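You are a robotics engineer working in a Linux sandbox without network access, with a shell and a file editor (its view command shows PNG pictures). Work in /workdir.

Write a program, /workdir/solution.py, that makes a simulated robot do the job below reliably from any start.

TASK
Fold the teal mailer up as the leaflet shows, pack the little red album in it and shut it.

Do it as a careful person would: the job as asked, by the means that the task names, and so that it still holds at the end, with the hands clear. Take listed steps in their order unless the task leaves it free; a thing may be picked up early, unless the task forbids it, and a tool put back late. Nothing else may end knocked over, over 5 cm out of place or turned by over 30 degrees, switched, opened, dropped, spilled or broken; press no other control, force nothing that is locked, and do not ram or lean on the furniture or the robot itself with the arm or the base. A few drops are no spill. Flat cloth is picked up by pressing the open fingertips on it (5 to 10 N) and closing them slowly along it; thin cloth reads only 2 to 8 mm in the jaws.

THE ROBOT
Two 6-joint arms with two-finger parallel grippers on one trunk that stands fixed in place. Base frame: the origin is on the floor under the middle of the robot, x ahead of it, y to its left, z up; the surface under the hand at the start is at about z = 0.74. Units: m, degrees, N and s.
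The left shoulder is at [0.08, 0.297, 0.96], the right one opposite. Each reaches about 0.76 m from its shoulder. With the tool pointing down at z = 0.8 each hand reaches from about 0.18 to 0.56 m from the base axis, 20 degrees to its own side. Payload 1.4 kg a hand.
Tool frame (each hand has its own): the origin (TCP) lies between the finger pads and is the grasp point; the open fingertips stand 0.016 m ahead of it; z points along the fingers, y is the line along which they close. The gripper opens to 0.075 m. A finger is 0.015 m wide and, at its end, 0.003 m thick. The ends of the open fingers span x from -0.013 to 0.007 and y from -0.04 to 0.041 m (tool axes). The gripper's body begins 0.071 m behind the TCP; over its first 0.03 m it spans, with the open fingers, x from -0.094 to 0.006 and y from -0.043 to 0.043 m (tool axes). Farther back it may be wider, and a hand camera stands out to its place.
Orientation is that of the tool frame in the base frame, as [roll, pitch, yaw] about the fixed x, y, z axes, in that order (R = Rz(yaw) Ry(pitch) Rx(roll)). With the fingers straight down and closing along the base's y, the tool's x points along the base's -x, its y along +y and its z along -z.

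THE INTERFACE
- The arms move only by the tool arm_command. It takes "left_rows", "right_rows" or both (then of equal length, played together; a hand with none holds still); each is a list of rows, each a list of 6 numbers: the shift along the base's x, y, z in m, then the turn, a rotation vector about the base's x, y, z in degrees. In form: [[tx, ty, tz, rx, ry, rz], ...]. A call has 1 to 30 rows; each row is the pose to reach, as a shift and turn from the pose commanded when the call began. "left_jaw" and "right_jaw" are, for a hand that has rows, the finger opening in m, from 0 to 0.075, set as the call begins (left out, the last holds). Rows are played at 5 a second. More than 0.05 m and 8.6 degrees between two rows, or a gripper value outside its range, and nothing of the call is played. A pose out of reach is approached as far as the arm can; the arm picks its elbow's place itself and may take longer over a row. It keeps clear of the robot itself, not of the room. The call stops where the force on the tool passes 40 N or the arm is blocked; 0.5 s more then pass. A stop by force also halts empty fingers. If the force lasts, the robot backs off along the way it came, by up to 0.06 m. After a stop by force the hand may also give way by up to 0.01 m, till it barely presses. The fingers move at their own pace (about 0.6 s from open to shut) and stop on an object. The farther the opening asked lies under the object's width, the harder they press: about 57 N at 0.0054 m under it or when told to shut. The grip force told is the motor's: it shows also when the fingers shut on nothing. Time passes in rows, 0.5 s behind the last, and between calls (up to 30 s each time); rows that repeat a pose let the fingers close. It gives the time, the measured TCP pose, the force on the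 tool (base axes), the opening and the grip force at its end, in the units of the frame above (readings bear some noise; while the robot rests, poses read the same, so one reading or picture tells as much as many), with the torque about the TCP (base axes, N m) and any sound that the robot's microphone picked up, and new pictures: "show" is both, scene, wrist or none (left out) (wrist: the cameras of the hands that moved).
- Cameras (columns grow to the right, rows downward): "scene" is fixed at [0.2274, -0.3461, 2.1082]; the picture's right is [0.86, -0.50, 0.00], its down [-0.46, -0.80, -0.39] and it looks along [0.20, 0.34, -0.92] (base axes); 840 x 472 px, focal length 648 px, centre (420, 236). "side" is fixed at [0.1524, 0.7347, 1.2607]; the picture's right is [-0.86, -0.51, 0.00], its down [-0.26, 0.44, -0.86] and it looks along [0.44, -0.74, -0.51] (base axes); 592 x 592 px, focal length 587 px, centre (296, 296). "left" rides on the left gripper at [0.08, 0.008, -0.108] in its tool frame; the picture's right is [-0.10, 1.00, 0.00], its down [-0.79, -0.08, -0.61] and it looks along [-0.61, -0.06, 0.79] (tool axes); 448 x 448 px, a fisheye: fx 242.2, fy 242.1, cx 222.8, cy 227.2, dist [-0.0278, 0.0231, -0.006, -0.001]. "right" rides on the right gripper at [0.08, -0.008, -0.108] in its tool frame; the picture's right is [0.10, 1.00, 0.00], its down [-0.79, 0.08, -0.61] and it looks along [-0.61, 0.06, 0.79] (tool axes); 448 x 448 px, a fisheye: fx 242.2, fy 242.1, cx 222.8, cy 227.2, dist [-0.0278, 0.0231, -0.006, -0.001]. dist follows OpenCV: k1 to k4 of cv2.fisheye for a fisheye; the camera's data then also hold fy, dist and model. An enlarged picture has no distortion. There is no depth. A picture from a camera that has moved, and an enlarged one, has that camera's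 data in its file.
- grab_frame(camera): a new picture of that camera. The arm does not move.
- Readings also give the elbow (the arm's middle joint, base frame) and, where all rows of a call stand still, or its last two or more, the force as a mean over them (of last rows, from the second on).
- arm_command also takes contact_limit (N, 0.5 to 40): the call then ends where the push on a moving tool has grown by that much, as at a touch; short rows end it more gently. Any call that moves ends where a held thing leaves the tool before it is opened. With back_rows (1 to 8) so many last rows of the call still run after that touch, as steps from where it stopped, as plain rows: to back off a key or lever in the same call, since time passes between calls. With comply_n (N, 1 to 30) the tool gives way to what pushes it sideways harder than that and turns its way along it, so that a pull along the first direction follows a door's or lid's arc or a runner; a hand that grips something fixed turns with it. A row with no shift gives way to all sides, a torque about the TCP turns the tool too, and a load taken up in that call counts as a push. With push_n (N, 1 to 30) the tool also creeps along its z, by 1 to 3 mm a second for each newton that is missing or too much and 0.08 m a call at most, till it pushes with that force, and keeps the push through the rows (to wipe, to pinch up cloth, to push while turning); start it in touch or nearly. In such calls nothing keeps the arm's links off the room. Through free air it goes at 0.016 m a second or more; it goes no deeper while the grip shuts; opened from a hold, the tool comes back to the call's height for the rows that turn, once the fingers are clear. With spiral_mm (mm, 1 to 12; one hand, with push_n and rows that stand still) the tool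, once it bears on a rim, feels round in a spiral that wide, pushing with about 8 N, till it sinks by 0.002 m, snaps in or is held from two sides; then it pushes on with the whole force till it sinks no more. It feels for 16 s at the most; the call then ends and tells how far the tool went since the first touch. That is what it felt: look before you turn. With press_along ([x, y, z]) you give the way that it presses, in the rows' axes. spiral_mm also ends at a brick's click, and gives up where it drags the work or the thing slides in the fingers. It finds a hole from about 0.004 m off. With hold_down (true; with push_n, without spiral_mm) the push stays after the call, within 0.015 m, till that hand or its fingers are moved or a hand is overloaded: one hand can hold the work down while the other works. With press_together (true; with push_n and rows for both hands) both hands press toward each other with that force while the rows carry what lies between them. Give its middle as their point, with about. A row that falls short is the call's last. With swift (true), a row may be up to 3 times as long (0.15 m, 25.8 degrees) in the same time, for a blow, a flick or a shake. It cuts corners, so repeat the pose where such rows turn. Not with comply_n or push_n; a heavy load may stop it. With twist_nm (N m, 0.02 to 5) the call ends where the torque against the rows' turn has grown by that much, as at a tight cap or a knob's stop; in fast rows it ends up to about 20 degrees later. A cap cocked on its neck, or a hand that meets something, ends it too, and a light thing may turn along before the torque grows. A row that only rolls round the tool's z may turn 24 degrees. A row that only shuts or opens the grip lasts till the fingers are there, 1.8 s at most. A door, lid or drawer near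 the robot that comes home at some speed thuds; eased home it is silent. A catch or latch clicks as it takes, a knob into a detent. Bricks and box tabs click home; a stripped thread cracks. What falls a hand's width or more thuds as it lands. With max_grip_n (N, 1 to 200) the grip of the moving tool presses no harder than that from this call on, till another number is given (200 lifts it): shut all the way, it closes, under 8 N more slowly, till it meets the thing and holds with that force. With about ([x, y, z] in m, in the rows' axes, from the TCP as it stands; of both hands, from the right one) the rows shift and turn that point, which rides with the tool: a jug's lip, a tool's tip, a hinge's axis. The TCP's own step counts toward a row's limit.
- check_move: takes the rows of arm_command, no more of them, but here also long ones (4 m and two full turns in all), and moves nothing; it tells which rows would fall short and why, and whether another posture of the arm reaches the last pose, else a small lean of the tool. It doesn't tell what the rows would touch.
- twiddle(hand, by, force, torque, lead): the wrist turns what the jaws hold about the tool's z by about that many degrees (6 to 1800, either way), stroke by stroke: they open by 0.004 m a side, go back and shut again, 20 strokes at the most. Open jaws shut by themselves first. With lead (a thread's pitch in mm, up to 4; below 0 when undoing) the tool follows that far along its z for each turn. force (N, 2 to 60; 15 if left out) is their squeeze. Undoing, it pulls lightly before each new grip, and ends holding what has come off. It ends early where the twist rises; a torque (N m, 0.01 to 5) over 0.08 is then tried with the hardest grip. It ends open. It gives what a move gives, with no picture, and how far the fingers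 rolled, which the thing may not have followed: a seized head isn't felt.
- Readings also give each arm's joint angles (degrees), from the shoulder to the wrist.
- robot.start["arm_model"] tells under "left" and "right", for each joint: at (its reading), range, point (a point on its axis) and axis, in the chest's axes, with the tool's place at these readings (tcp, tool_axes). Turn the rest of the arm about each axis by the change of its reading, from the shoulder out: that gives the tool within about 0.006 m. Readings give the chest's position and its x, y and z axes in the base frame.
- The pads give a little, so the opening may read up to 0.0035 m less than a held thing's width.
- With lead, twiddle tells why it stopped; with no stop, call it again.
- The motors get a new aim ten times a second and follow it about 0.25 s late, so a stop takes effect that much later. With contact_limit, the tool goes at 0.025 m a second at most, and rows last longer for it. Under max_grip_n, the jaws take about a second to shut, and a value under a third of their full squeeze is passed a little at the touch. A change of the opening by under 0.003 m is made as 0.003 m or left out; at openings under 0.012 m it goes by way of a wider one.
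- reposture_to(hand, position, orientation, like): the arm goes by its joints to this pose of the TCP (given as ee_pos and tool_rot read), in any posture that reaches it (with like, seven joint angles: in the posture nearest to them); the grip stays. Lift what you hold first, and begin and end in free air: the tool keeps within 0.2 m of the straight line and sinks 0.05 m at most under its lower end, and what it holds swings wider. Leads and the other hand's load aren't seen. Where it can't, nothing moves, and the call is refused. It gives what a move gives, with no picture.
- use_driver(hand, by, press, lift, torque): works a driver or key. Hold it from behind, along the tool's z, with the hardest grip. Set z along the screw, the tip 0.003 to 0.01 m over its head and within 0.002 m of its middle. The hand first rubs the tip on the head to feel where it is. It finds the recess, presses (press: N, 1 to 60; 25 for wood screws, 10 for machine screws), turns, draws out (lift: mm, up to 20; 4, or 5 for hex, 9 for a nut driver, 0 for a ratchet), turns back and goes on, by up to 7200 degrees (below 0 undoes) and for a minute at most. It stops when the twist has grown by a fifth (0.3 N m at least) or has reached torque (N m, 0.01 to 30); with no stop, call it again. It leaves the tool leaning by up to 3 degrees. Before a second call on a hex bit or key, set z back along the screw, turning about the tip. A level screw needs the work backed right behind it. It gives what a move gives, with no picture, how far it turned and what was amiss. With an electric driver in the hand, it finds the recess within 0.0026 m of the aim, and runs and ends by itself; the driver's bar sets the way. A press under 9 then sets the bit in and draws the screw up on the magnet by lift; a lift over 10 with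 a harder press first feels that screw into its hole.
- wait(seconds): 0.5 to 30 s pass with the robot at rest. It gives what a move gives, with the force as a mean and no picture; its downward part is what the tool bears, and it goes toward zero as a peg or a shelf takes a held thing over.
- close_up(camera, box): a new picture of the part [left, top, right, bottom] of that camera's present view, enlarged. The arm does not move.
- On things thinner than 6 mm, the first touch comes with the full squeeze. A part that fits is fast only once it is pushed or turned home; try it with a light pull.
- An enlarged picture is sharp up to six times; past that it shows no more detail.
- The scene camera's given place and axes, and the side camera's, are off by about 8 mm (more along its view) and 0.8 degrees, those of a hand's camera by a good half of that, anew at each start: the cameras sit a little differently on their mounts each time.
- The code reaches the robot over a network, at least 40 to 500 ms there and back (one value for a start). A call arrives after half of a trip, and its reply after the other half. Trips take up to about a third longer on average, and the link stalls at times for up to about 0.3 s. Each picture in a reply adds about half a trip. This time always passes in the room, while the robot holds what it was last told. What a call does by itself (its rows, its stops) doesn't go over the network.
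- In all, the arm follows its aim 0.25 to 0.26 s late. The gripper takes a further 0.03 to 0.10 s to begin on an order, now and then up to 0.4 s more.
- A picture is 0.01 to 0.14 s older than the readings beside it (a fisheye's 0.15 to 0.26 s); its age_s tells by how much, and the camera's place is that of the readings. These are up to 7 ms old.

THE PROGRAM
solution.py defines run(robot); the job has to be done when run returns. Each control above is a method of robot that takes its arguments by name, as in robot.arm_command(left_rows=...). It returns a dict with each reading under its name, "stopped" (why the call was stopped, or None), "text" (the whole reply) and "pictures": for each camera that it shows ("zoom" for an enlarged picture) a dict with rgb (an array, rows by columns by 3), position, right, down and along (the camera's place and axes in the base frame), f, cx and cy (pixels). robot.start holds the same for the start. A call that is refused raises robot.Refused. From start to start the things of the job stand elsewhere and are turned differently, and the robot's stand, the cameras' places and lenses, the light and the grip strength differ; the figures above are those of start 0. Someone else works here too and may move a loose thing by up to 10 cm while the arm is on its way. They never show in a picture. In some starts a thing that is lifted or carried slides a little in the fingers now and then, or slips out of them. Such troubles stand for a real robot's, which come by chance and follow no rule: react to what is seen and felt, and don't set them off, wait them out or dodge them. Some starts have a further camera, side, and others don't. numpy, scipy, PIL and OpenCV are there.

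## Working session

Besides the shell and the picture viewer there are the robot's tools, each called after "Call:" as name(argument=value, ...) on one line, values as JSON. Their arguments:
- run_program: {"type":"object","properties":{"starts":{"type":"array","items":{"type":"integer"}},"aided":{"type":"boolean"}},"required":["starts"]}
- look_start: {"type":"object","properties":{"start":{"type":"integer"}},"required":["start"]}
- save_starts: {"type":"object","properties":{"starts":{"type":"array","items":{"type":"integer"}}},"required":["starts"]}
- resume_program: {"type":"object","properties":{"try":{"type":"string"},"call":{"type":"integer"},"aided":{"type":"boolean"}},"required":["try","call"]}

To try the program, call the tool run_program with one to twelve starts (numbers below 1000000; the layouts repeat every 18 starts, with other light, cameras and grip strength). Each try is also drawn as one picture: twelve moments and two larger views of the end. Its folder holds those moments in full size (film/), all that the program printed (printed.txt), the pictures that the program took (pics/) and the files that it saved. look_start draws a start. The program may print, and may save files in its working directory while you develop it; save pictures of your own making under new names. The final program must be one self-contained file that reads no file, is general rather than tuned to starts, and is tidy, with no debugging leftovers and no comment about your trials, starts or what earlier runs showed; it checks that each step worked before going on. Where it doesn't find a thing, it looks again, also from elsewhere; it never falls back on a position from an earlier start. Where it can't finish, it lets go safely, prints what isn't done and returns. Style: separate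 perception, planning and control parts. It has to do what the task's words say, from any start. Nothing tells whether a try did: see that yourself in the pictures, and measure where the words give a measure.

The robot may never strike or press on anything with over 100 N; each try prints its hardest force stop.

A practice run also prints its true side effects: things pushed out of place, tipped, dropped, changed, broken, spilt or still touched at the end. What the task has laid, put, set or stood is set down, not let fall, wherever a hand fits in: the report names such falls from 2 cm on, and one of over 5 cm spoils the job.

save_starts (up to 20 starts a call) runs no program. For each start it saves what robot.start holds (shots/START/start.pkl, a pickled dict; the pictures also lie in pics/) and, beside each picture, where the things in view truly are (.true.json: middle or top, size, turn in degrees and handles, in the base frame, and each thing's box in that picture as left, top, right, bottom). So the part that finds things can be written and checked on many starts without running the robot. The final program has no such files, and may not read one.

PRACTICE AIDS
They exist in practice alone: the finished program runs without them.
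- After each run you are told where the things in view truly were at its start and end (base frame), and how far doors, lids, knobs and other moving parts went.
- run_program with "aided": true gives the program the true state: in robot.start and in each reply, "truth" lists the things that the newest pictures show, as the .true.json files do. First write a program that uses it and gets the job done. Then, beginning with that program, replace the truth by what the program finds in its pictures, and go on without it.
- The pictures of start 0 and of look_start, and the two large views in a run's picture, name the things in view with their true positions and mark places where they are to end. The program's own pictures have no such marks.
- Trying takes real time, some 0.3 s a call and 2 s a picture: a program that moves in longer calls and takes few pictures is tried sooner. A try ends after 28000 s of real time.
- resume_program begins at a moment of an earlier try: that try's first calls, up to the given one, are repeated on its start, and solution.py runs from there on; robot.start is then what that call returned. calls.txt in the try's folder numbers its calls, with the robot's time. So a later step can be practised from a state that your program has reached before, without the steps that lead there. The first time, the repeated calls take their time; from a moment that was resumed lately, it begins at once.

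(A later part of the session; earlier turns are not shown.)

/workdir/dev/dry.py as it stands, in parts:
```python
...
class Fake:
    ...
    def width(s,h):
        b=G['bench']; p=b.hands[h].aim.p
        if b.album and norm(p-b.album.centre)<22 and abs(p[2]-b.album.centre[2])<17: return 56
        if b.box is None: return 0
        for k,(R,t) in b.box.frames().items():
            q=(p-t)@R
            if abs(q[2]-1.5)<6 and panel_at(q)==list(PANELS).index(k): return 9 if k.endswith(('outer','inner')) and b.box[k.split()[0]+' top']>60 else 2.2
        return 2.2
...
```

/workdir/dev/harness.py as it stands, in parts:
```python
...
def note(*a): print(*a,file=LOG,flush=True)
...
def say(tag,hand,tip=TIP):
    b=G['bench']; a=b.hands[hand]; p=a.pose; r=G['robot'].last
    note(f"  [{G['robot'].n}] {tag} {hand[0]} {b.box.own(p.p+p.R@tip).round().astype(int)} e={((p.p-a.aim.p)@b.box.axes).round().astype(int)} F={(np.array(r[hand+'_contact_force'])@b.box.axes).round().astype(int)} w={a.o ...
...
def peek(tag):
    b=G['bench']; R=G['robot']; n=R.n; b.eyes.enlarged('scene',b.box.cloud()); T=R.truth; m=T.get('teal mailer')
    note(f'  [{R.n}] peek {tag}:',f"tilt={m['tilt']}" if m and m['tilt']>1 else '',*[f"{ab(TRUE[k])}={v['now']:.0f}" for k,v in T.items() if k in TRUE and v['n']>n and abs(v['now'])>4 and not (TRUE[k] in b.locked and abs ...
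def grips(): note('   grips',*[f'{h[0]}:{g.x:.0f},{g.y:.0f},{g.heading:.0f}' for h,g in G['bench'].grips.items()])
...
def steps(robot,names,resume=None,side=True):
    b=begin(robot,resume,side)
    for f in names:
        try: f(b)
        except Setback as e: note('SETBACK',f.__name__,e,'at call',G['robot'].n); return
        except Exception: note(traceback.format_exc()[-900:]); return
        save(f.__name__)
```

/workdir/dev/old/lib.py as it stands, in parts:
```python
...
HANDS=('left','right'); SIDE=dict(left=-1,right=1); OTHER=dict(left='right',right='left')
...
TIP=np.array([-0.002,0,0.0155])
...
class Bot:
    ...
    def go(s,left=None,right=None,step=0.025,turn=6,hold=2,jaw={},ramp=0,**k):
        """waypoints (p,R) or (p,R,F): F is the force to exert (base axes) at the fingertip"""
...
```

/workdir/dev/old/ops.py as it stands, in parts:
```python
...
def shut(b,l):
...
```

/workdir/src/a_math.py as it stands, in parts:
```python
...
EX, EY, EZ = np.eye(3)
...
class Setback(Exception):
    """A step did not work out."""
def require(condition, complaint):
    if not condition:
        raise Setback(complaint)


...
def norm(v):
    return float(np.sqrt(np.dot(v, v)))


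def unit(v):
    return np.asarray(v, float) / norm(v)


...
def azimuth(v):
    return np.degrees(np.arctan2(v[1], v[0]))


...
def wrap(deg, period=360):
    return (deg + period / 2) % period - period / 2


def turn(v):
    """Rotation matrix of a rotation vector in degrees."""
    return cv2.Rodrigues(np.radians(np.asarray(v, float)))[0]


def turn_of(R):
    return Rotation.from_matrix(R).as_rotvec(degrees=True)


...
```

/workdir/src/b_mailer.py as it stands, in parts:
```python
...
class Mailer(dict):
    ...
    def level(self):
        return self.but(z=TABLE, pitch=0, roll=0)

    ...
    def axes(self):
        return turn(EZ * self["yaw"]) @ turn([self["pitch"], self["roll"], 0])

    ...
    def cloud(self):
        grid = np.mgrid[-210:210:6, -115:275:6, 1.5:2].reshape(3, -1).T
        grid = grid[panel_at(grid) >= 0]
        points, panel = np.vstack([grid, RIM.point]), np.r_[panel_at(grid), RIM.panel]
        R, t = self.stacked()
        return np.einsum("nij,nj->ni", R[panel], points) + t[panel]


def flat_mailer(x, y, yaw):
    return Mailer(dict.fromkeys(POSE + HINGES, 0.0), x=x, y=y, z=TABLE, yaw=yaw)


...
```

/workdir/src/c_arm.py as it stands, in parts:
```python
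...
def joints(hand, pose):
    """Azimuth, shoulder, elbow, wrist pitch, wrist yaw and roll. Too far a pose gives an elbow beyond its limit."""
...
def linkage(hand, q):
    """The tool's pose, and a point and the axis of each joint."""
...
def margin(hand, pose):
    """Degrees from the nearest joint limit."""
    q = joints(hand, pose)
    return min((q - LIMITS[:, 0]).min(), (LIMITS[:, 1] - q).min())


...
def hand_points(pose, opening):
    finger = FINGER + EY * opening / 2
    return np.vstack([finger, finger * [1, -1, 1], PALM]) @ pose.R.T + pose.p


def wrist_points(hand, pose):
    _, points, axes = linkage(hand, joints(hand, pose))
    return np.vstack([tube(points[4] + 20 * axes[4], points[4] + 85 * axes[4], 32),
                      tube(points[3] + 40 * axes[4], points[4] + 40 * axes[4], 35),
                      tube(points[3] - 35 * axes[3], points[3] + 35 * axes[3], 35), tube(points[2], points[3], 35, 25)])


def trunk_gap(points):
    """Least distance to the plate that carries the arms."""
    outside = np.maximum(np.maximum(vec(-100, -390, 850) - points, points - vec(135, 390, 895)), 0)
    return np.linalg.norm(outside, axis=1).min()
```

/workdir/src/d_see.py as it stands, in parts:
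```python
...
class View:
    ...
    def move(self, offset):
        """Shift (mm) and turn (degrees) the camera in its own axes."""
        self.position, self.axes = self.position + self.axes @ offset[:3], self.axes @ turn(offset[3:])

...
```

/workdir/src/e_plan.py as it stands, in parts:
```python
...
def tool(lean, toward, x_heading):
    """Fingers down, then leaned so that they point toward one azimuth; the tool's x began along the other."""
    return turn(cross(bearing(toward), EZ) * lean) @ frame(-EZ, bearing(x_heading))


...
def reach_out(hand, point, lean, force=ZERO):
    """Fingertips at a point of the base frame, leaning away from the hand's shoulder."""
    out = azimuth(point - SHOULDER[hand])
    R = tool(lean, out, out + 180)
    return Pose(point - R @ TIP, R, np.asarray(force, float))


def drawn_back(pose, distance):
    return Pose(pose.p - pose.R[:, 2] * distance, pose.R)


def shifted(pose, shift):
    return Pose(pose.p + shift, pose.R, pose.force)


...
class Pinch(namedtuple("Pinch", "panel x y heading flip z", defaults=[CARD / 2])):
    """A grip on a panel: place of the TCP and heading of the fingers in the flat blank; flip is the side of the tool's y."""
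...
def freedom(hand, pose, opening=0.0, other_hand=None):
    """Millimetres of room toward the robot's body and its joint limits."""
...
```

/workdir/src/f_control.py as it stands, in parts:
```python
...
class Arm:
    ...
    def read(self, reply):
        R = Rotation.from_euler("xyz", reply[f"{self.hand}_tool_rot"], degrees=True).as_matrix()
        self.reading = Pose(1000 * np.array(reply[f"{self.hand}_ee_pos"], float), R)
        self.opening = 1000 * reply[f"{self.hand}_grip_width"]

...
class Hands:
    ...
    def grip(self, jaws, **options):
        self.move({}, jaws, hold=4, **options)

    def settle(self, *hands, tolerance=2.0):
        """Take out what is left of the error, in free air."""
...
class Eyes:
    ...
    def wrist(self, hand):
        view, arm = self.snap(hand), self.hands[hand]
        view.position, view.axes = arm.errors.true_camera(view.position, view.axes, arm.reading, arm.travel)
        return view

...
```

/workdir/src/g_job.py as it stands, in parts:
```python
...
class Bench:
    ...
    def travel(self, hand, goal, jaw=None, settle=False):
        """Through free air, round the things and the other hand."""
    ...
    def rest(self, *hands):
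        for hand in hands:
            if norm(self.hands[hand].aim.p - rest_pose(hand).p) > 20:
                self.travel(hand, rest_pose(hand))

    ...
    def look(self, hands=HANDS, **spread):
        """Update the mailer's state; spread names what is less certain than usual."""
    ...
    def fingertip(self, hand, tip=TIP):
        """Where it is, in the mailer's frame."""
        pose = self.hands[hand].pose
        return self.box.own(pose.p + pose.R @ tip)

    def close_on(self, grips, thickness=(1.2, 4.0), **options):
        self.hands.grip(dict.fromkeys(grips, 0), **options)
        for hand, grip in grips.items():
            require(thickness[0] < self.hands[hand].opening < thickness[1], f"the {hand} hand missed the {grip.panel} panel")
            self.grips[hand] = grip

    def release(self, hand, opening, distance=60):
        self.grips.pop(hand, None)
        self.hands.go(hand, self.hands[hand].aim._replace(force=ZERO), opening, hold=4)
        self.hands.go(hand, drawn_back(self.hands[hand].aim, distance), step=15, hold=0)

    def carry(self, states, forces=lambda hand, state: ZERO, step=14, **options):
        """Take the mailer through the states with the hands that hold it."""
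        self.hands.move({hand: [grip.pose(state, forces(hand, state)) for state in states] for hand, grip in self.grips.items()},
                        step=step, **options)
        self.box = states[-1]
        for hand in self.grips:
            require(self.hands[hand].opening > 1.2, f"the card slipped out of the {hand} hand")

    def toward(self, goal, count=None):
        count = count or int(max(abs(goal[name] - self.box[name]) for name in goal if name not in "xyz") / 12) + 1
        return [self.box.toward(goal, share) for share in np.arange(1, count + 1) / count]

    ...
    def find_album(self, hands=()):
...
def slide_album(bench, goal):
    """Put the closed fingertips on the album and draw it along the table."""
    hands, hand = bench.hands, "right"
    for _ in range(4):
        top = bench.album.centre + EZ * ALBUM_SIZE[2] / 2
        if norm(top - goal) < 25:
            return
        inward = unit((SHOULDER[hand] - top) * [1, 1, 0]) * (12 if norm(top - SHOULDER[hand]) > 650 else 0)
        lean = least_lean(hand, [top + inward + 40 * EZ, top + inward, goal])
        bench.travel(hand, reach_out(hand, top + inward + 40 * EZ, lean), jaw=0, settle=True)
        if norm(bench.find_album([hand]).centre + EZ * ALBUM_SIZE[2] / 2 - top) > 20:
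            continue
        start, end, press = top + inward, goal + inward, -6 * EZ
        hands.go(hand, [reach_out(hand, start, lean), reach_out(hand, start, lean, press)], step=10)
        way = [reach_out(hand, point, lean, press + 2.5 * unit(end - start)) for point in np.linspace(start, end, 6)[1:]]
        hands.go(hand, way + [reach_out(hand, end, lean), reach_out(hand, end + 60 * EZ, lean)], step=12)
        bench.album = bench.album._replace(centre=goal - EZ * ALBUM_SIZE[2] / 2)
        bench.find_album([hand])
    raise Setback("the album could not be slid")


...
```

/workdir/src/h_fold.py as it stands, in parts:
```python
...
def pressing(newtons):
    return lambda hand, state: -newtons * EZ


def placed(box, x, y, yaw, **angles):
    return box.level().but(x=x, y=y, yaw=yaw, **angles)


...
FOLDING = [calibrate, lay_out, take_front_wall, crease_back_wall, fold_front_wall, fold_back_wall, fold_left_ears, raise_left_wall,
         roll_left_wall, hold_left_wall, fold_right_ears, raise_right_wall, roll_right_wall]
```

```bash
cd /workdir; cat > src/i_shut.py <<'E'
from h_fold import *

ALBUM_PICKING = vec(500, -130, TABLE + ALBUM_SIZE[2])
WING_GRIPS = {hand: Pinch(f"{hand} wing", SIDE[hand] * 110, 192.3, -90 - 42 * SIDE[hand], SIDE[hand]) for hand in HANDS}
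TUCK_GRIP = Pinch("tuck", 50, 256.7, -112, 1)
LID_CREASE = vec(0, 59, 54.8)


def set_mailer_aside(bench):
    bench.carry(bench.toward(placed(bench.box, 360, 80, -72)), pressing(2))
    bench.release("left", 30, 65)
    bench.look(x=8, y=8, yaw=4)
    bench.rest("left")


def pick_album(bench):
    hands, hand = bench.hands, "right"
    bench.find_album([hand])
    slide_album(bench, ALBUM_PICKING)

    def grasp(album, heading, height):
        R = tool(12, heading + 180, heading)
        return Pose(vec(*album.centre[:2], TABLE + height) - R @ TIP, R)

    def room(heading):
        pose = grasp(bench.album, heading, 7)
        return min(freedom(hand, pose, 75), cKDTree(bench.box.cloud()).query(hand_points(pose, 75))[0].min())

    heading = max((bench.album.yaw + 90, bench.album.yaw - 90), key=room)
    bench.travel(hand, grasp(bench.album, heading, 85), jaw=75, settle=True)
    album = bench.find_album([hand])
    heading += wrap(album.yaw + 90 - heading, 180)
    hands.go(hand, grasp(album, heading, 35))
    hands.settle(hand)
    hands.go(hand, grasp(album, heading, 7), step=10)
    hands.grip({hand: 0}, max_grip_n=30)
    say('album', hand)
    require(abs(hands[hand].opening - ALBUM_SIZE[0]) < 5, "the album was missed")


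def place_album(bench):
    hands, hand = bench.hands, "right"
    box, height = bench.box.level(), bench.fingertip(hand)[2]

    def holding(x, up, force=ZERO):
        return at(box, (x, -6, height + up), tool(12, 180, 0), force=force)

    hands.go(hand, [shifted(hands[hand].aim, 14 * EZ), holding(220, 14)], swing=8)
    box = bench.look(x=20, y=20, yaw=6).level()
    hands.go(hand, [holding(165, 14), holding(160, 72), holding(0, 72), holding(0, 15), holding(0, CARD, -3 * EZ)], step=20)
    say('down', hand)
    require(abs(hands[hand].opening - ALBUM_SIZE[0]) < 5, "the album slipped out of the fingers")
    hands.go(hand, holding(0, CARD), 68, hold=3, max_grip_n=200)
    hands.go(hand, holding(0, 110))
    bench.album = None
    bench.look()
    album = find_album([bench.eyes.wrist(hand)], TABLE + CARD)
    note('   album in box', album and (bench.box.own(album.centre).round(), wrap(album.yaw - bench.box["yaw"] - 90, 180)))
    require(album is not None and (np.abs(bench.box.own(album.centre)[:2]) < (30, 22)).all(), "the album is not in the mailer")


def winged(box, angle, **angles):
    return box.but({"left wing": angle, "right wing": angle}, **angles)


def fold_wings(bench):
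    """Take both wings, turn them in, and lower the lid until they stand between the side walls."""
    hands = bench.hands
    for hand in HANDS:
        bench.travel(hand, drawn_back(WING_GRIPS[hand].pose(bench.box), 70), jaw=50)
    bench.look(x=20, y=20, yaw=6)
    hands.move({hand: WING_GRIPS[hand].pose(bench.box) for hand in HANDS}, step=15)
    hands.settle(*HANDS)
    bench.close_on(WING_GRIPS)
    bench.look()
    grips()
    bench.carry(bench.toward(winged(placed(bench.box, 450, 0, -90, back=89, lid=0), 0)), step=12)
    box = bench.look(x=8, y=8, yaw=4).level()
    grips()
    bench.carry([winged(box, wing, lid=lid) for wing, lid in ((20, 0), (40, 3), (60, 7), (80, 11), (96, 15))], swing=7)
    peek('twisted')
    bench.carry([winged(box, 96, lid=lid) for lid in (23, 31, 38)], swing=4)
    peek('swung')
    bench.carry([winged(bench.box, 92)])
    bench.look(lid=6, z=3, pitch=4)
    grips()


def lower_lid(bench):
    """Change over to the tuck flap, and bend the lid down so that it stays half shut."""
    hands = bench.hands
    bench.release("right", 36)
    bench.look(lid=6, z=3, pitch=4, roll=3, yaw=4)
    bench.travel("right", drawn_back(TUCK_GRIP.pose(bench.box), 45), jaw=50, settle=True)
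    bench.look()
    hands.go("right", TUCK_GRIP.pose(bench.box), step=12)
    bench.close_on({"right": TUCK_GRIP})
    hands.go("right", TUCK_GRIP.pose(bench.box, -2.5 * EZ))
    bench.release("left", 36, 55)
    bench.travel("left", at(bench.box.level(), (-170, 30, 110), tool(42, -5, -165)))
    box = bench.look(x=8, y=8, yaw=4, lid=6, pitch=4).level()
    grips()
    bench.carry([box.but(lid=lid, tuck=tuck) for lid, tuck in ((46, -3), (58, -15), (70, -15), (83, -15))], pressing(2.5), step=12, hold=15)
    peek('lid down')
    bench.carry([box.but(lid=62, tuck=-10)] + [placed(box, 450 - 50 * t, 30 * t, -90 + 38 * t, lid=52, tuck=-5) for t in (0.1, 0.4, 0.7, 1)], pressing(1))
    bench.release("right", 40, 50)
    bench.box = bench.box.but(lid=47, tuck=0)
    bench.look(x=10, y=10, yaw=6, lid=8, tuck=6)


def along(angle):
    """Direction of the lid, or of the tuck flap, turned forward from upright by the angle."""
    return vec(0, -sin(angle), cos(angle))


def tuck_point(lid, tuck, distance):
    return LID_CREASE + 114.4 * along(lid) + distance * along(lid + tuck)


def backstop(box, y=65, z=42, force=0):
    """The left fingertips behind the back wall."""
    return at(box, (0, y, z), tool(45, 4, -160), force=(0, -force, -0.35 * force))


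def push_against_backstop(bench, poses, share=1.0, **place):
    box = bench.box.level()
    stops = [backstop(box, force=share * max(0, pose.force @ box.axes[:, 1]), **place) for pose in poses]
    bench.hands.move({"right": poses, "left": stops}, step=8)


def bend_tuck(bench):
    """Bend the tuck flap over the front wall, then buckle it under the lid, with the fingers' sloping edges."""
    hands, edge = bench.hands, vec(-23, 0, -4)

    def wedge(lid, tuck, slope, along_lid=0, across=0, up=0):
        point = tuck_point(lid, tuck, 46.3)
        force = along_lid * unit(LID_CREASE - point) + across * along(lid + tuck + 90)
        return at(bench.box.level(), point + up * along(90 - slope), tool(37 - slope, 90, -90), edge, force)

    lid = bench.box["lid"]
    bench.travel("left", backstop(bench.box.level(), 85), jaw=0)
    bench.travel("right", wedge(lid, 0, 45, up=25), jaw=20)
    hands.settle(*HANDS)
    lid = bench.look()["lid"]
    hands.go("left", backstop(bench.box.level()), step=10)
    hands["right"].contact = edge
    for leg in (((lid, 0, 45), (lid + 5, 0, 45, 3, 1), (70, 0, 45, 4, 2), (88, 0, 48, 5, 3)), ((87, 15, 48, 6, 5), (87, 35, 42, 6, 6)),
                ((80, 30, 40, 7, 1), (70, 33, 38, 9)), ((60, 45, 36, 10),), ((57, 75, 28, 11),), ((57, 104, 17, 11),)):
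        push_against_backstop(bench, [wedge(*stage) for stage in leg])
        say('wedge', 'right', edge); say('stop', 'left'); peek('wedge')
    push_against_backstop(bench, [wedge(57, 80, 22, 5), wedge(57, 55, 25), wedge(57, 55, 25, up=20)])
    hands["right"].contact = TIP
    bench.box = bench.box.but(lid=65, tuck=50)
    bench.look(x=8, y=8, yaw=6, lid=10, tuck=15)


SHUTTING = [set_mailer_aside, pick_album, place_album, fold_wings, lower_lid, bend_tuck]
STEPS = FOLDING + SHUTTING
E
cat > solution.py <<'E'
import sys; sys.path.insert(0,'/workdir/dev')
from harness import *
def run(robot): steps(robot,SHUTTING,resume=('087_start3',383))
E
python dev/dry.py 3 30 | grep -v "peek\|wedge\|stop l"
```

```text
=== set_mailer_aside done at call 391
=== pick_album done at call 406
  [412] down r [ 0 -6 10] e=[0 0 0] F=[ 1 -1 -1] w=2.2
SETBACK place_album the album slipped out of the fingers at call 412
call 386: trunk 0  set_mailer_aside:11
call 391: trunk 11  set_mailer_aside:13
calls 412 3s
```

```bash
cd /workdir; python - <<'E'
p='dev/dry.py'; s=open(p).read()
s=s.replace("        if b.album and norm(p-b.album.centre)<22 and abs(p[2]-b.album.centre[2])<17: return 56\n","""        if h=='right' and b.hands[h].jaw==0 and (getattr(s,'held',0) or b.album and norm(p-b.album.centre)<22 and abs(p[2]-b.album.centre[2])<17):
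            s.held=1; s.album=Album(p-11*EZ,azimuth(b.hands[h].aim.R[:,1])); return 56
        if h=='right': s.held=0
""")
open(p,'w').write(s)
E
sed -i 's/placed(bench.box, 360, 80, -72)/placed(bench.box, 385, 75, -78)/' src/i_shut.py; python dev/dry.py 3 50 | grep -v "peek\|wedge r\|stop l"; grep -n "def trunk_gap" -A8 src/c_arm.py; grep -n "def hand_points" -B22 -A16 src/c_arm.py
```

```text
=== set_mailer_aside done at call 391
=== pick_album done at call 406
  [412] down r [ 0 -6 10] e=[0 0 0] F=[ 1 -1 -1] w=56.0
   album in box (array([ 4., -8., 13.]), np.float64(0.16048714496156435))
=== place_album done at call 419
   grips l:-110,192,-48 r:110,192,-132
   grips l:-110,191,-48 r:110,191,-132
   grips l:-110,191,-47 r:111,190,-133
=== fold_wings done at call 445
   grips r:50,256,-112
=== lower_lid done at call 475
=== bend_tuck done at call 499
call 437: hands 14  fold_wings:80
call 439: hands 16  fold_wings:82
call 467: joint -2  lower_lid:103
call 477: joint 3  bend_tuck:142
call 482: joint 3  bend_tuck:145
call 483: hands 14 joint 3 {'r:l': 0, 'r:t': 1} push_against_backstop:128
call 485: hands 14 {'r:l': 1, 'r:t': 0} push_against_backstop:128
call 487: {'r:t': 1} push_against_backstop:128
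call 489: {'r:t': 0} push_against_backstop:128
call 491: {'r:t': 1} push_against_backstop:128
call 493: {'r:l': 4, 'r:t': 2} push_against_backstop:128
call 495: {'r:t': 6} push_against_backstop:128
calls 499 10s
110:def trunk_gap(points):
111-    """Least distance to the plate that carries the arms."""
112-    outside = np.maximum(np.maximum(vec(-100, -390, 850) - points, points - vec(135, 390, 895)), 0)
113-    return np.linalg.norm(outside, axis=1).min()
76-    """Points on the frustum between two rectangles, each given as x0, x1, y0, y1, z."""
77-    points, layers = [], np.linspace(near, far, int(abs(near[4] - far[4]) / step) + 2)
78-    for x0, x1, y0, y1, z in layers:
79-        for x in np.linspace(x0, x1, int((x1 - x0) / step) + 2):
80-            points += [(x, y, z) for y in np.linspace(y0, y1, int((y1 - y0) / step) + 2)
81-                       if x in (x0, x1) or y in (y0, y1) or z in (near[4], far[4])]
82-    return np.array(points)
83-
84-
85-def tube(a, b, radius, step=16):
86-    around = np.linspace(0, 360, max(3, int(6.3 * radius / step)), endpoint=False)
87-    ring = np.c_[cos(around), sin(around), 0 * around] @ frame(b - a, vec(3, 5, 8)).T * radius
88-    return np.vstack([(np.linspace(a, b, int(norm(b - a) / step) + 2)[:, None] + ring).reshape(-1, 3), a, b])
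89-
90-
91-FINGER = np.vstack([block((-8, 5, 0, 2.5, 16), (-35, 6, 0, 11, -20), 8), block((-35, 6, 0, 11, -20), (-60, 6, 0, 26, -48), 14),
92-                    block((-60, 6, 0, 26, -48), (-94, 6, 0, 26, -58), 16), block((-94, 6, 0, 26, -58), (-94, 6, 0, 26, -75), 18)])
93-PALM = np.vstack([block((-94, 6, -43, 43, -71), (-94, 6, -43, 43, -95), 16), tube(vec(-44, 0, -90), vec(-44, 0, -195), 30),
94-                  block((70, 98, -20, 20, -100), (70, 98, -20, 20, -130), 15), tube(vec(-15, 0, -140), vec(80, 0, -120), 7),
95-                  block((-95, -70, -12, 12, -95), (-95, -70, -12, 12, -125), 15)])
96-
97-
98:def hand_points(pose, opening):
99-    finger = FINGER + EY * opening / 2
100-    return np.vstack([finger, finger * [1, -1, 1], PALM]) @ pose.R.T + pose.p
101-
102-
103-def wrist_points(hand, pose):
104-    _, points, axes = linkage(hand, joints(hand, pose))
105-    return np.vstack([tube(points[4] + 20 * axes[4], points[4] + 85 * axes[4], 32),
106-                      tube(points[3] + 40 * axes[4], points[4] + 40 * axes[4], 35),
107-                      tube(points[3] - 35 * axes[3], points[3] + 35 * axes[3], 35), tube(points[2], points[3], 35, 25)])
108-
109-
110-def trunk_gap(points):
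111-    """Least distance to the plate that carries the arms."""
112-    outside = np.maximum(np.maximum(vec(-100, -390, 850) - points, points - vec(135, 390, 895)), 0)
113-    return np.linalg.norm(outside, axis=1).min()
```

```bash
cd /workdir; cat > /tmp/e1.py <<'E'
import sys; sys.path.insert(0,'/workdir/src')
from i_shut import *
def gap(l,r,jr=20): return cKDTree(np.vstack([hand_points(l,0),wrist_points('left',l)])).query(np.vstack([hand_points(r,jr),wrist_points('right',r)]))[0].min()
edge=vec(-23,0,-4)
for place in ((400,30,-52),(420,30,-60),(430,20,-65),(440,10,-70),(420,60,-60),(440,40,-60),(420,-10,-60)):
    box=flat_mailer(*place).but(back=90,front=90)
    tg=[margin('right',TUCK_GRIP.pose(box.but(lid=l,tuck=-5))) for l in (45,52,60)]
    out=[]
    for R in (tool(45,4,-160),tool(50,0,-160),tool(55,0,180),tool(50,-5,160),tool(55,-5,-150)):
        L=at(box,(0,65,42),R)
        W=[at(box,tuck_point(l,t,46.3),tool(37-s,90,-90),edge) for l,t,s in ((47,0,45),(70,0,45),(88,0,48),(87,35,42),(60,45,36),(57,104,17))]
        out.append((round(margin('left',L)),round(min(gap(L,w) for w in W))))
    print(place,np.round(tg),out,[round(margin('right',w)) for w in W],[round(trunk_gap(hand_points(w,20))) for w in W])
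E
python /tmp/e1.py
```

```text
(400, 30, -52) [25. 25. 25.] [(51, 14), (48, 23), (42, 5), (47, 4), (48, 45)] [4, 21, 27, 39, 36, 67] [173, 117, 96, 90, 97, 88]
(420, 30, -60) [33. 33. 26.] [(62, 15), (58, 24), (53, 4), (56, 3), (50, 44)] [0, 19, 25, 37, 33, 64] [179, 123, 103, 96, 103, 94]
(430, 20, -65) [37. 36. 26.] [(62, 14), (55, 23), (53, 5), (53, 5), (47, 45)] [0, 19, 25, 36, 33, 63] [183, 126, 106, 99, 106, 97]
(440, 10, -70) [40. 36. 26.] [(59, 12), (52, 22), (50, 4), (50, 5), (44, 44)] [-1, 19, 24, 36, 33, 62] [188, 130, 111, 104, 110, 102]
(420, 60, -60) [36. 36. 31.] [(59, 14), (55, 23), (51, 4), (53, 5), (47, 45)] [-12, 15, 20, 33, 30, 61] [179, 123, 103, 96, 103, 94]
(440, 40, -60) [32. 32. 32.] [(63, 15), (57, 24), (55, 4), (54, 3), (48, 44)] [-12, 14, 20, 33, 30, 61] [195, 140, 122, 116, 122, 114]
(420, -10, -60) [28. 28. 22.] [(66, 15), (62, 23), (57, 3), (60, 5), (54, 44)] [7, 23, 29, 41, 37, 64] [179, 123, 103, 96, 103, 94]
```

```bash
cd /workdir; cat > /tmp/e1.py <<'E'
import sys; sys.path.insert(0,'/workdir/src')
from i_shut import *
def gap(l,r,jr=20): return cKDTree(np.vstack([hand_points(l,0),wrist_points('left',l)])).query(np.vstack([hand_points(r,jr),wrist_points('right',r)]))[0].min()
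edge=vec(-23,0,-4)
box=flat_mailer(405,5,-58).but(dict.fromkeys(HINGES,90.),lid=57,tuck=0)
W=[at(box,tuck_point(l,t,46.3)+u*along(90-s),tool(37-s,90,-90),edge) for l,t,s,u in ((47,0,45,25),(47,0,45,0),(70,0,45,0),(88,0,48,0),(87,35,42,0),(60,45,36,0),(57,104,17,0))]
print([round(margin('right',w)) for w in W])
A=[at(box,tuck_point(l,100,15),turn(22*EX)@tool(0,0,0),pad(34)) for l in (47,66,80)]; print([round(margin('right',w)) for w in A],np.round(A[0].R[:,1]@box.axes,2))
tree=cKDTree(box.cloud())
for a in ((45,4,-160),(50,-5,-160),(50,-10,-160),(50,-15,-165),(50,-20,-170),(45,-10,-150),(55,-5,-150),(45,-15,-150),(50,-15,-150),(50,-25,170),(50,-25,155)):
    L=at(box,(0,65,42),tool(*a)); P=hand_points(L,0); z=(P-L.p)@L.R[:,2]; Q=box.own(P)
    print(a,round(margin('left',L)),'hands',round(min(gap(L,w) for w in W)),round(min(gap(L,w,34) for w in A)),'box',[round(tree.query(P[(z>lo)&(z<=hi)])[0].min()) for lo,hi in ((5,20),(-25,5),(-70,-25),(-300,-70))],'table',round(P[:,2].min()-TABLE),'miny tip',Q[z>10][:,1].min().round(1), np.round(box.own(L.p+L.R@vec(80,0,-108))))
E
python /tmp/e1.py
```

```text
[7, 7, 24, 30, 41, 37, 63]
[44, 45, 45] [-0.   -0.93 -0.37]
(45, 4, -160) 59 hands 15 36 box [3, 2, 7, 21] table 36 miny tip 60.4 [-141.   32.   74.]
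(50, -5, -160) 58 hands 32 51 box [3, 2, 9, 26] table 36 miny tip 60.1 [-145.   43.   64.]
(50, -10, -160) 54 hands 39 57 box [3, 2, 11, 32] table 36 miny tip 59.9 [-145.   49.   67.]
(50, -15, -165) 51 hands 40 60 box [2, 2, 13, 35] table 36 miny tip 60.2 [-146.   62.   67.]
(50, -20, -170) 47 hands 41 64 box [2, 3, 15, 38] table 36 miny tip 60.6 [-146.   74.   67.]
(45, -10, -150) 57 hands 40 55 box [2, 2, 15, 41] table 37 miny tip 59.1 [-139.   36.   85.]
(55, -5, -150) 54 hands 44 61 box [2, 0, 8, 28] table 32 miny tip 59.1 [-143.   30.   58.]
(45, -15, -150) 54 hands 45 60 box [3, 2, 18, 44] table 37 miny tip 59.0 [-139.   42.   88.]
(50, -15, -150) 50 hands 50 66 box [3, 1, 16, 43] table 37 miny tip 58.9 [-142.   43.   77.]
(50, -25, 170) 45 hands 23 53 box [4, 5, 14, 35] table 36 miny tip 62.3 [-141.  107.   61.]
(50, -25, 155) 45 hands 5 33 box [2, 4, 13, 29] table 36 miny tip 60.9 [-134.  127.   59.]
```

```bash
cd /workdir; sed -i 's/tool(45, 4, -160), force/tool(48, -15, -160), force/; s/placed(box, 450 - 50 \* t, 30 \* t, -90 + 38 \* t/placed(box, 450 - 45 * t, 5 * t, -90 + 32 * t/' src/i_shut.py; python dev/dry.py 3 0 | grep -v "r:t"
```

```text
call 437: hands 14  fold_wings:80
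call 439: hands 16  fold_wings:82
call 467: joint -2  lower_lid:103
calls 499 10sgrep: write error: Broken pipe
```

Call:
resume_program(try="087_start3", call=383, aided=true)

```text
start 3: the program ran to its end; ended at 659 s after 31 calls; force stops 0; side effects: swap album is still touched; picture: runs/088_start3/film.png
truly, at the start (base frame, m): teal mailer middle [0.402, 0.168, 0.741], turned -118.0 degrees; little red album middle [0.428, -0.156, 0.751], turned 89.0 degrees; teal mailer inside top [0.405, 0.166, 0.743], turned -118.0 degrees; teal mailer front wall middle [0.327, 0.208, 0.741], turned to 0.0 degrees (shut 90.0, open 0.0); teal mailer right inner wall middle [0.316, 0.01, 0.741], turned to 0.0 degrees (shut 90.0, open 0.0); teal mailer left front ear middle [0.383, 0.31, 0.741], turned to -0.0 degrees (shut 90.0, open 0.0); teal mailer right wall top middle [0.33, 0.036, 0.741], turned to 0.0 degrees (shut 90.0, open 0.0); teal mailer left outer wall middle [0.459, 0.273, 0.741], turned to -0.0 degrees (shut 90.0, open 0.0); teal mailer right outer wall middle [0.344, 0.062, 0.741], turned to -0.0 degrees (shut 90.0, open 0.0); teal mailer left wall top middle [0.473, 0.3, 0.741], turned to 0.0 degrees (shut 90.0, open 0.0); teal mailer right front ear middle [0.272, 0.106, 0.741], turned to -0.0 degrees (shut 90.0, open 0.0); teal mailer back wall middle [0.477, 0.127, 0.741], turned to -0.0 degrees (shut 90.0, open 0.0); teal mailer left inner wall middle [0.487, 0.325, 0.741], turned to 0.0 degrees (shut 90.0, open 0.0); teal mailer right back ear middle [0.42, 0.026, 0.741], turned to 0.0 degrees (shut 90.0, open 0.0); teal mailer left back ear middle [0.531, 0.23, 0.741], turned to 0.0 degrees (shut 90.0, open 0.0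); teal mailer right lid wing middle [0.504, -0.003, 0.741], turned to 0.0 degrees (shut 90.0, open 0.0)
truly, at the end (base frame, m): teal mailer middle [0.386, 0.079, 0.741], turned -78.0 degrees; little red album middle [0.5, -0.14, 0.751], turned 84.0 degrees; teal mailer inside top [0.39, 0.079, 0.743], turned -78.0 degrees; teal mailer right back ear middle [0.437, -0.003, 0.767], turned to 89.5 degrees (shut 90.0, open 0.0); teal mailer right lid wing middle [0.465, -0.008, 0.853], turned to 0.9 degrees (shut 90.0, open 0.0); teal mailer right outer wall middle [0.405, -0.013, 0.768], turned to 89.5 degrees (shut 90.0, open 0.0); teal mailer right wall top middle [0.404, -0.01, 0.795], turned to 88.8 degrees (shut 90.0, open 0.0); teal mailer right inner wall middle [0.403, -0.006, 0.769], turned to 90.4 degrees (shut 90.0, open 0.0); teal mailer right front ear middle [0.371, -0.016, 0.767], turned to 89.5 degrees (shut 90.0, open 0.0); teal mailer back wall middle [0.444, 0.091, 0.768], turned to 89.0 degrees (shut 90.0, open 0.0); teal mailer lid middle [0.445, 0.091, 0.852], turned to 0.7 degrees (shut 90.0, open 0.0); teal mailer left lid wing middle [0.424, 0.19, 0.853], turned to 1.2 degrees (shut 90.0, open 0.0); teal mailer front wall middle [0.328, 0.067, 0.768], turned to 89.0 degrees (shut 90.0, open 0.0); teal mailer tuck flap middle [0.446, 0.091, 0.932], turned to -1.0 degrees (shut 90.0, open 0.0); teal mailer left wall top middle [0.368, 0.167, 0.795], turned to 87.1 degrees (shut 90.0, open 0.0); teal mailer left front ear middle [0.335, 0.16, 0.767], turned to 89.5 degrees (shut 90.0, open 0.0)
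truly, parts that move: teal mailer front wall turns from 90 (shut) to 0 (open) degrees: 0 at the start, 0 to 134.1 on the way, 89 at the end; teal mailer right inner wall turns from 90 (shut) to 0 (open) degrees: 0 at the start, 0 to 108 on the way, 90.4 at the end; teal mailer left front ear turns from 90 (shut) to 0 (open) degrees: -0 at the start, -0.5 to 146.5 on the way, 89.5 at the end; teal mailer right wall top turns from 90 (shut) to 0 (open) degrees: 0 at the start, 0 to 99.6 on the way, 88.8 at the end; teal mailer left outer wall turns from 90 (shut) to 0 (open) degrees: -0 at the start, -0.1 to 90.5 on the way, 89.5 at the end; teal mailer right outer wall turns from 90 (shut) to 0 (open) degrees: -0 at the start, -1.2 to 90.5 on the way, 89.5 at the end; teal mailer left wall top turns from 90 (shut) to 0 (open) degrees: 0 at the start, 0 to 98.1 on the way, 87.1 at the end; teal mailer right front ear turns from 90 (shut) to 0 (open) degrees: -0 at the start, -0.6 to 134.7 on the way, 89.5 at the end
```

```bash
cd /workdir; ALL=1 python dev/n.py
```

```text
## start3
[390] [384 73] -79 n842 | dxy=[2 1] f=89
=== set_mailer_aside 391
[393] album (([608., -178., 751.]), 81) (([-5.5, -3.1]), -1)
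[399] album (([609., -177., 751.]), 82) (([-4.5, -1.5]), 0)
[403] album (([501., -135., 751.]), 35) (([-7.7, -6.4]), -55)
[408] album (([503., -130., 751.]), 89) (([-5.5, -1.3]), -1)
[414] album r [243 77 21] e=[23 -4 14] F=[1 -3 6] w=0.0
SETBACK pick_album the album was missed at call 414
```

```bash
cd /workdir; cat dev/mont.py | head -8; ls runs/088_start3/pics | tail -8; tail -9 runs/088_start3/calls.txt | cut -c1-260; grep -n "def hand_points" -A0 src/c_arm.py >/dev/null
```

```text
#!/usr/bin/env python3
"""mont.py RUN pattern cols size [slice]"""
import sys,glob,cv2,numpy as np,os
run=sorted(glob.glob(f'/workdir/runs/{sys.argv[1]}*'))[-1] if sys.argv[1]!='last' else sorted(glob.glob('/workdir/runs/*'))[-1]
fs=sorted(glob.glob(f'{run}/{sys.argv[2]}')); cols=int(sys.argv[3]); S=int(sys.argv[4])
if len(sys.argv)>5:
    a=sys.argv[5]
    fs=[fs[int(i)] for i in a.split(',')] if ':' not in a else eval(f'fs[{a}]')
447_zoom.json
447_zoom.png
448_right.json
448_right.png
452_zoom.json
452_zoom.png
453_right.json
453_right.png
406 645.7 s arm_command
407 645.8 s close_up
408 646.0 s grab_frame
409 649.0 s arm_command
410 650.2 s arm_command
411 651.4 s arm_command
412 652.6 s arm_command
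413 654.3 s arm_command
414 658.7 s arm_command
```

View /workdir/runs/088_start3/film.png

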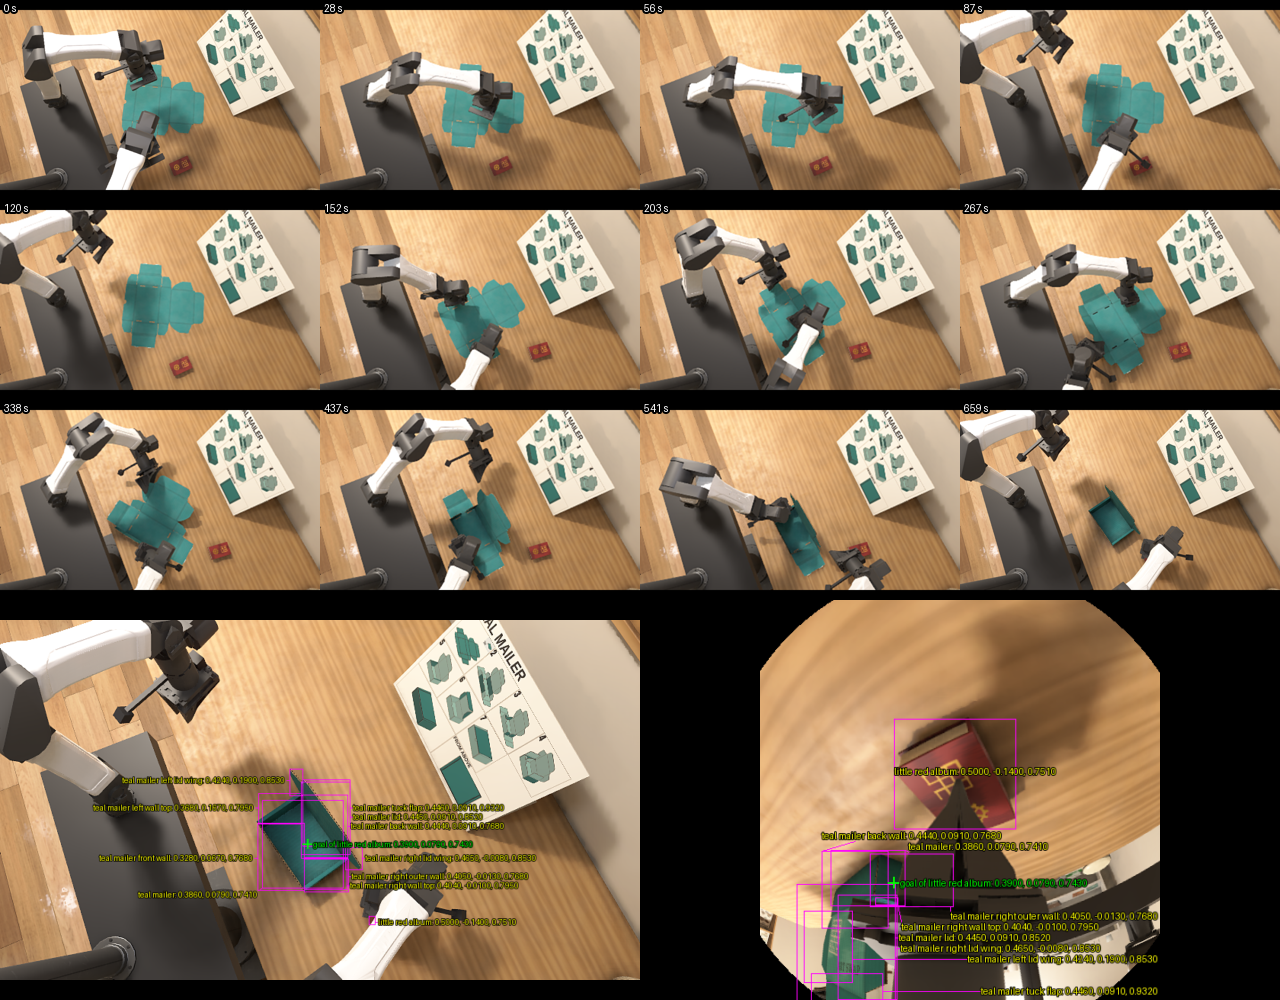

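```bash
cd /workdir; python - <<'E'
p='src/g_job.py'; s=open(p).read()
s=s.replace("bench.travel(hand, reach_out(hand, top + inward + 40 * EZ, lean), jaw=0, settle=True)","bench.travel(hand, reach_out(hand, top + inward + 40 * EZ, lean), jaw=75, settle=True)")
s=s.replace("""        hands.go(hand, [reach_out(hand, start, lean), reach_out(hand, start, lean, press)], step=10)
""","""        hands.grip({hand: 0})
        hands.go(hand, [reach_out(hand, start, lean), reach_out(hand, start, lean, press)], step=10)
""")
s=s.replace("""        bench.album = bench.album._replace(centre=goal""","""        hands.grip({hand: 75})
        bench.album = bench.album._replace(centre=goal""")
open(p,'w').write(s)
p='src/i_shut.py'; s=open(p).read()
old=s[s.index("def pick_album"):s.index("def place_album")]
new='''def album_grasp(album, box, height):
    """Jaws across the album's width, with the wrist on the side where it has more room."""
    def pose(heading, z):
        R = tool(12, heading + 180, heading)
        return Pose(vec(*album.centre[:2], TABLE + z) - R @ TIP, R)

    def room(heading):
        low = pose(heading, 7)
        return min(freedom("right", low, 75), cKDTree(box.cloud()).query(hand_points(low, 75))[0].min())

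    return pose(max((album.yaw + 90, album.yaw - 90), key=room), height)


def pick_album(bench):
    hands, hand = bench.hands, "right"
    bench.find_album([hand])
    for _ in range(4):
        slide_album(bench, ALBUM_PICKING)
        bench.travel(hand, album_grasp(bench.album, bench.box, 70), jaw=75, settle=True)
        album = bench.find_album([hand])
        above = album_grasp(album, bench.box, 35)
        if norm(above.p - hands[hand].aim.p) < 40 and norm(turn_of(above.R @ hands[hand].aim.R.T)) < 15:
            hands.go(hand, above)
            hands.settle(hand)
            hands.go(hand, album_grasp(album, bench.box, 7), step=10)
            hands.grip({hand: 0}, max_grip_n=30)
            say('album', hand)
            require(abs(hands[hand].opening - ALBUM_SIZE[0]) < 5, "the album was missed")
            return
    raise Setback("the album did not lie still")


'''
s=s.replace(old,new); open(p,'w').write(s)
E
sed -i "s/SHUTTING,resume=('087_start3',383)/SHUTTING[1:],resume=('088_start3',391)/" solution.py
```

```text
(no output)
```

Call:
resume_program(try="088_start3", call=391, aided=true)

```text
start 3: the program ran to its end; ended at 673 s after 33 calls; force stops 0; side effects: swap album is still touched; swap box flap is still touched; picture: runs/089_start3/film.png
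truly, at the start (base frame, m): teal mailer middle [0.402, 0.168, 0.741], turned -118.0 degrees; little red album middle [0.428, -0.156, 0.751], turned 89.0 degrees; teal mailer inside top [0.405, 0.166, 0.743], turned -118.0 degrees; teal mailer front wall middle [0.327, 0.208, 0.741], turned to 0.0 degrees (shut 90.0, open 0.0); teal mailer right inner wall middle [0.316, 0.01, 0.741], turned to 0.0 degrees (shut 90.0, open 0.0); teal mailer left front ear middle [0.383, 0.31, 0.741], turned to -0.0 degrees (shut 90.0, open 0.0); teal mailer right wall top middle [0.33, 0.036, 0.741], turned to 0.0 degrees (shut 90.0, open 0.0); teal mailer left outer wall middle [0.459, 0.273, 0.741], turned to -0.0 degrees (shut 90.0, open 0.0); teal mailer right outer wall middle [0.344, 0.062, 0.741], turned to -0.0 degrees (shut 90.0, open 0.0); teal mailer left wall top middle [0.473, 0.3, 0.741], turned to 0.0 degrees (shut 90.0, open 0.0); teal mailer right front ear middle [0.272, 0.106, 0.741], turned to -0.0 degrees (shut 90.0, open 0.0); teal mailer back wall middle [0.477, 0.127, 0.741], turned to -0.0 degrees (shut 90.0, open 0.0); teal mailer left inner wall middle [0.487, 0.325, 0.741], turned to 0.0 degrees (shut 90.0, open 0.0); teal mailer right back ear middle [0.42, 0.026, 0.741], turned to 0.0 degrees (shut 90.0, open 0.0); teal mailer left back ear middle [0.531, 0.23, 0.741], turned to 0.0 degrees (shut 90.0, open 0.0); teal mailer right lid wing middle [0.504, -0.003, 0.741], turned to 0.0 degrees (shut 90.0, open 0.0)
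truly, at the end (base frame, m): teal mailer middle [0.386, 0.079, 0.742], turned -78.0 degrees; little red album middle [0.385, 0.081, 0.782], turned -170.0 degrees; teal mailer inside top [0.39, 0.08, 0.744], turned -78.0 degrees; teal mailer front wall middle [0.328, 0.067, 0.769], turned to 89.0 degrees (shut 90.0, open 0.0); teal mailer back wall middle [0.444, 0.091, 0.769], turned to 89.0 degrees (shut 90.0, open 0.0); teal mailer lid middle [0.446, 0.092, 0.852], turned to 0.5 degrees (shut 90.0, open 0.0); teal mailer right wall top middle [0.404, -0.009, 0.796], turned to 88.8 degrees (shut 90.0, open 0.0); teal mailer right inner wall middle [0.404, -0.006, 0.77], turned to 90.4 degrees (shut 90.0, open 0.0); teal mailer right outer wall middle [0.405, -0.013, 0.77], turned to 89.5 degrees (shut 90.0, open 0.0); teal mailer left wall top middle [0.368, 0.168, 0.795], turned to 87.1 degrees (shut 90.0, open 0.0); teal mailer left inner wall middle [0.369, 0.164, 0.769], turned to 92.1 degrees (shut 90.0, open 0.0); teal mailer right back ear middle [0.437, -0.003, 0.768], turned to 89.5 degrees (shut 90.0, open 0.0); teal mailer left outer wall middle [0.367, 0.171, 0.769], turned to 89.5 degrees (shut 90.0, open 0.0); teal mailer right lid wing middle [0.466, -0.007, 0.855], turned to 0.9 degrees (shut 90.0, open 0.0); teal mailer left lid wing middle [0.425, 0.191, 0.853], turned to 1.2 degrees (shut 90.0, open 0.0); teal mailer tuck flap middle [0.447, 0.093, 0.933], turned to -0.7 degrees (shut 90.0, open 0.0)
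truly, parts that move: teal mailer front wall turns from 90 (shut) to 0 (open) degrees: 0 at the start, 0 to 89 on the way, 89 at the end; teal mailer right inner wall turns from 90 (shut) to 0 (open) degrees: 0 at the start, 0 to 90.4 on the way, 90.4 at the end; teal mailer left front ear turns from 90 (shut) to 0 (open) degrees: -0 at the start, -0 to 90 on the way, 89.5 at the end; teal mailer right wall top turns from 90 (shut) to 0 (open) degrees: 0 at the start, 0 to 88.8 on the way, 88.8 at the end; teal mailer left outer wall turns from 90 (shut) to 0 (open) degrees: -0 at the start, -0 to 90.5 on the way, 89.5 at the end; teal mailer right outer wall turns from 90 (shut) to 0 (open) degrees: -0 at the start, -0 to 89.5 on the way, 89.5 at the end; teal mailer left wall top turns from 90 (shut) to 0 (open) degrees: 0 at the start, 0 to 88.5 on the way, 87.1 at the end; teal mailer right front ear turns from 90 (shut) to 0 (open) degrees: -0 at the start, -0 to 89.5 on the way, 89.5 at the end
```

```bash
cd /workdir; ALL=1 python dev/n.py
```

```text
## start3
[393] album (([609., -178., 751.]), 81) (([-4.7, -2.8]), -1)
[399] album (([610., -176., 751.]), 82) (([-3.9, -1.3]), 0)
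[405] album (([483., -119., 751.]), -5) (([-18.8, 11.2]), 85)
[411] album (([497., -131., 751.]), -91) (([-4.8, -0.8]), -1)
[415] album (([497., -130., 751.]), -90) (([-4.6, -0.3]), 0)
[418] album r [221 75 8] e=[-1 2 0] F=[0 -1 3] w=55.6
=== pick_album 418
[423] [384 73] -79 n675 | dxy=[2 1] f=89 b=89
! 424 ['the right forearm leant on something, up to 12 N', 'stopped in row 18 (right hand): the arm was blocked (forearm on something outside); the commanded pose is now 
SETBACK place_album a move was stopped: stopped in row 18 (right hand): the arm was blocked (forearm on something outside); the commanded pose is now the measured one at 
```

```bash
cd /workdir; cat > /tmp/e1.py <<'E'
import sys; sys.path.insert(0,'/workdir/src')
from i_shut import *
for place,lean,Y in (((385,75,-78),12,-6),((385,75,-78),12,-16),((350,100,-90),12,-6),((350,60,-90),0,-6),((385,75,-100),12,-6),((385,75,-110),12,-10),((385,75,-100),20,-10),((385,40,-90),8,-10),((385,40,-78),8,-10)):
    box=flat_mailer(*place).but(dict.fromkeys(HINGES,90.),lid=0,tuck=0).but({'left wing':0,'right wing':0}); tree=cKDTree(box.cloud()); out=[]
    for z in (80,40,9):
        P=at(box,(0,Y,z),tool(lean,180,0)); W=wrist_points('right',P); d=tree.query(W)[0]; H=hand_points(P,68)
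        out.append((round(margin('right',P)),round(d.min()),round(tree.query(H[(H-P.p)@P.R[:,2]<-30])[0].min())))
    _,pts,ax=linkage('right',joints('right',P))
    print(place,lean,Y,out,box.own(W[d.argmin()]).round(),box.own(pts[3]).round(),box.own(pts[4]).round())
E
python /tmp/e1.py; python dev/mont.py 089 'film/*' 2 600 -2: >/dev/null; ls runs/089_start3/film | tail -3; tail -5 dev/mont.py
```

```text
(385, 75, -78) 12 -6 [(27, 29, 5), (34, 3, 5), (39, 2, 5)] [-55.  61. 206.] [  3. -14. 269.] [ -3.  -6. 195.]
(385, 75, -78) 12 -16 [(29, 31, 15), (36, 4, 15), (41, 2, 7)] [-26.  59. 192.] [  3. -24. 269.] [ -3. -16. 195.]
(350, 100, -90) 12 -6 [(30, 38, 5), (38, 2, 5), (42, 1, 5)] [-47.  60. 194.] [  7. -13. 268.] [ -3.  -6. 195.]
(350, 60, -90) 0 -6 [(18, 31, 5), (25, 8, 5), (30, 5, 5)] [-72.  54. 192.] [-42.  -6. 265.] [-42.  -6. 191.]
(385, 75, -100) 12 -6 [(30, 40, 5), (38, 6, 5), (43, 3, 5)] [-48.  57. 213.] [  8. -13. 268.] [ -3.  -6. 195.]
(385, 75, -110) 12 -10 [(32, 48, 9), (39, 21, 9), (44, 12, 8)] [-70.  48. 216.] [ 10. -15. 268.] [ -3. -10. 195.]
(385, 75, -100) 20 -10 [(45, 47, 9), (52, 13, 9), (57, 3, 6)] [-34.  60. 209.] [ 41. -21. 265.] [ 23. -10. 194.]
(385, 40, -90) 8 -10 [(30, 32, 9), (37, 4, 9), (42, 2, 9)] [-49.  61. 207.] [-10. -15. 268.] [-16. -10. 195.]
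(385, 40, -78) 8 -10 [(29, 26, 9), (36, 3, 9), (41, 3, 9)] [-67.  58. 202.] [-13. -15. 269.] [-16. -10. 195.]
09_673s.png
10_673s.png
11_673s.png
    for c,t in (((0,0,0),3),((255,255,255),1)): cv2.putText(im,os.path.basename(f)[:-4],(3,14),0,0.45,c,t)
    ims.append(im)
while len(ims)%cols: ims.append(np.zeros((S,S,3),np.uint8))
if os.path.exists('/tmp/a.png'): os.remove('/tmp/a.png')
cv2.imwrite('/tmp/a.png',np.vstack([np.hstack(ims[i:i+cols]) for i in range(0,len(ims),cols)])); print(run,len(fs))
```

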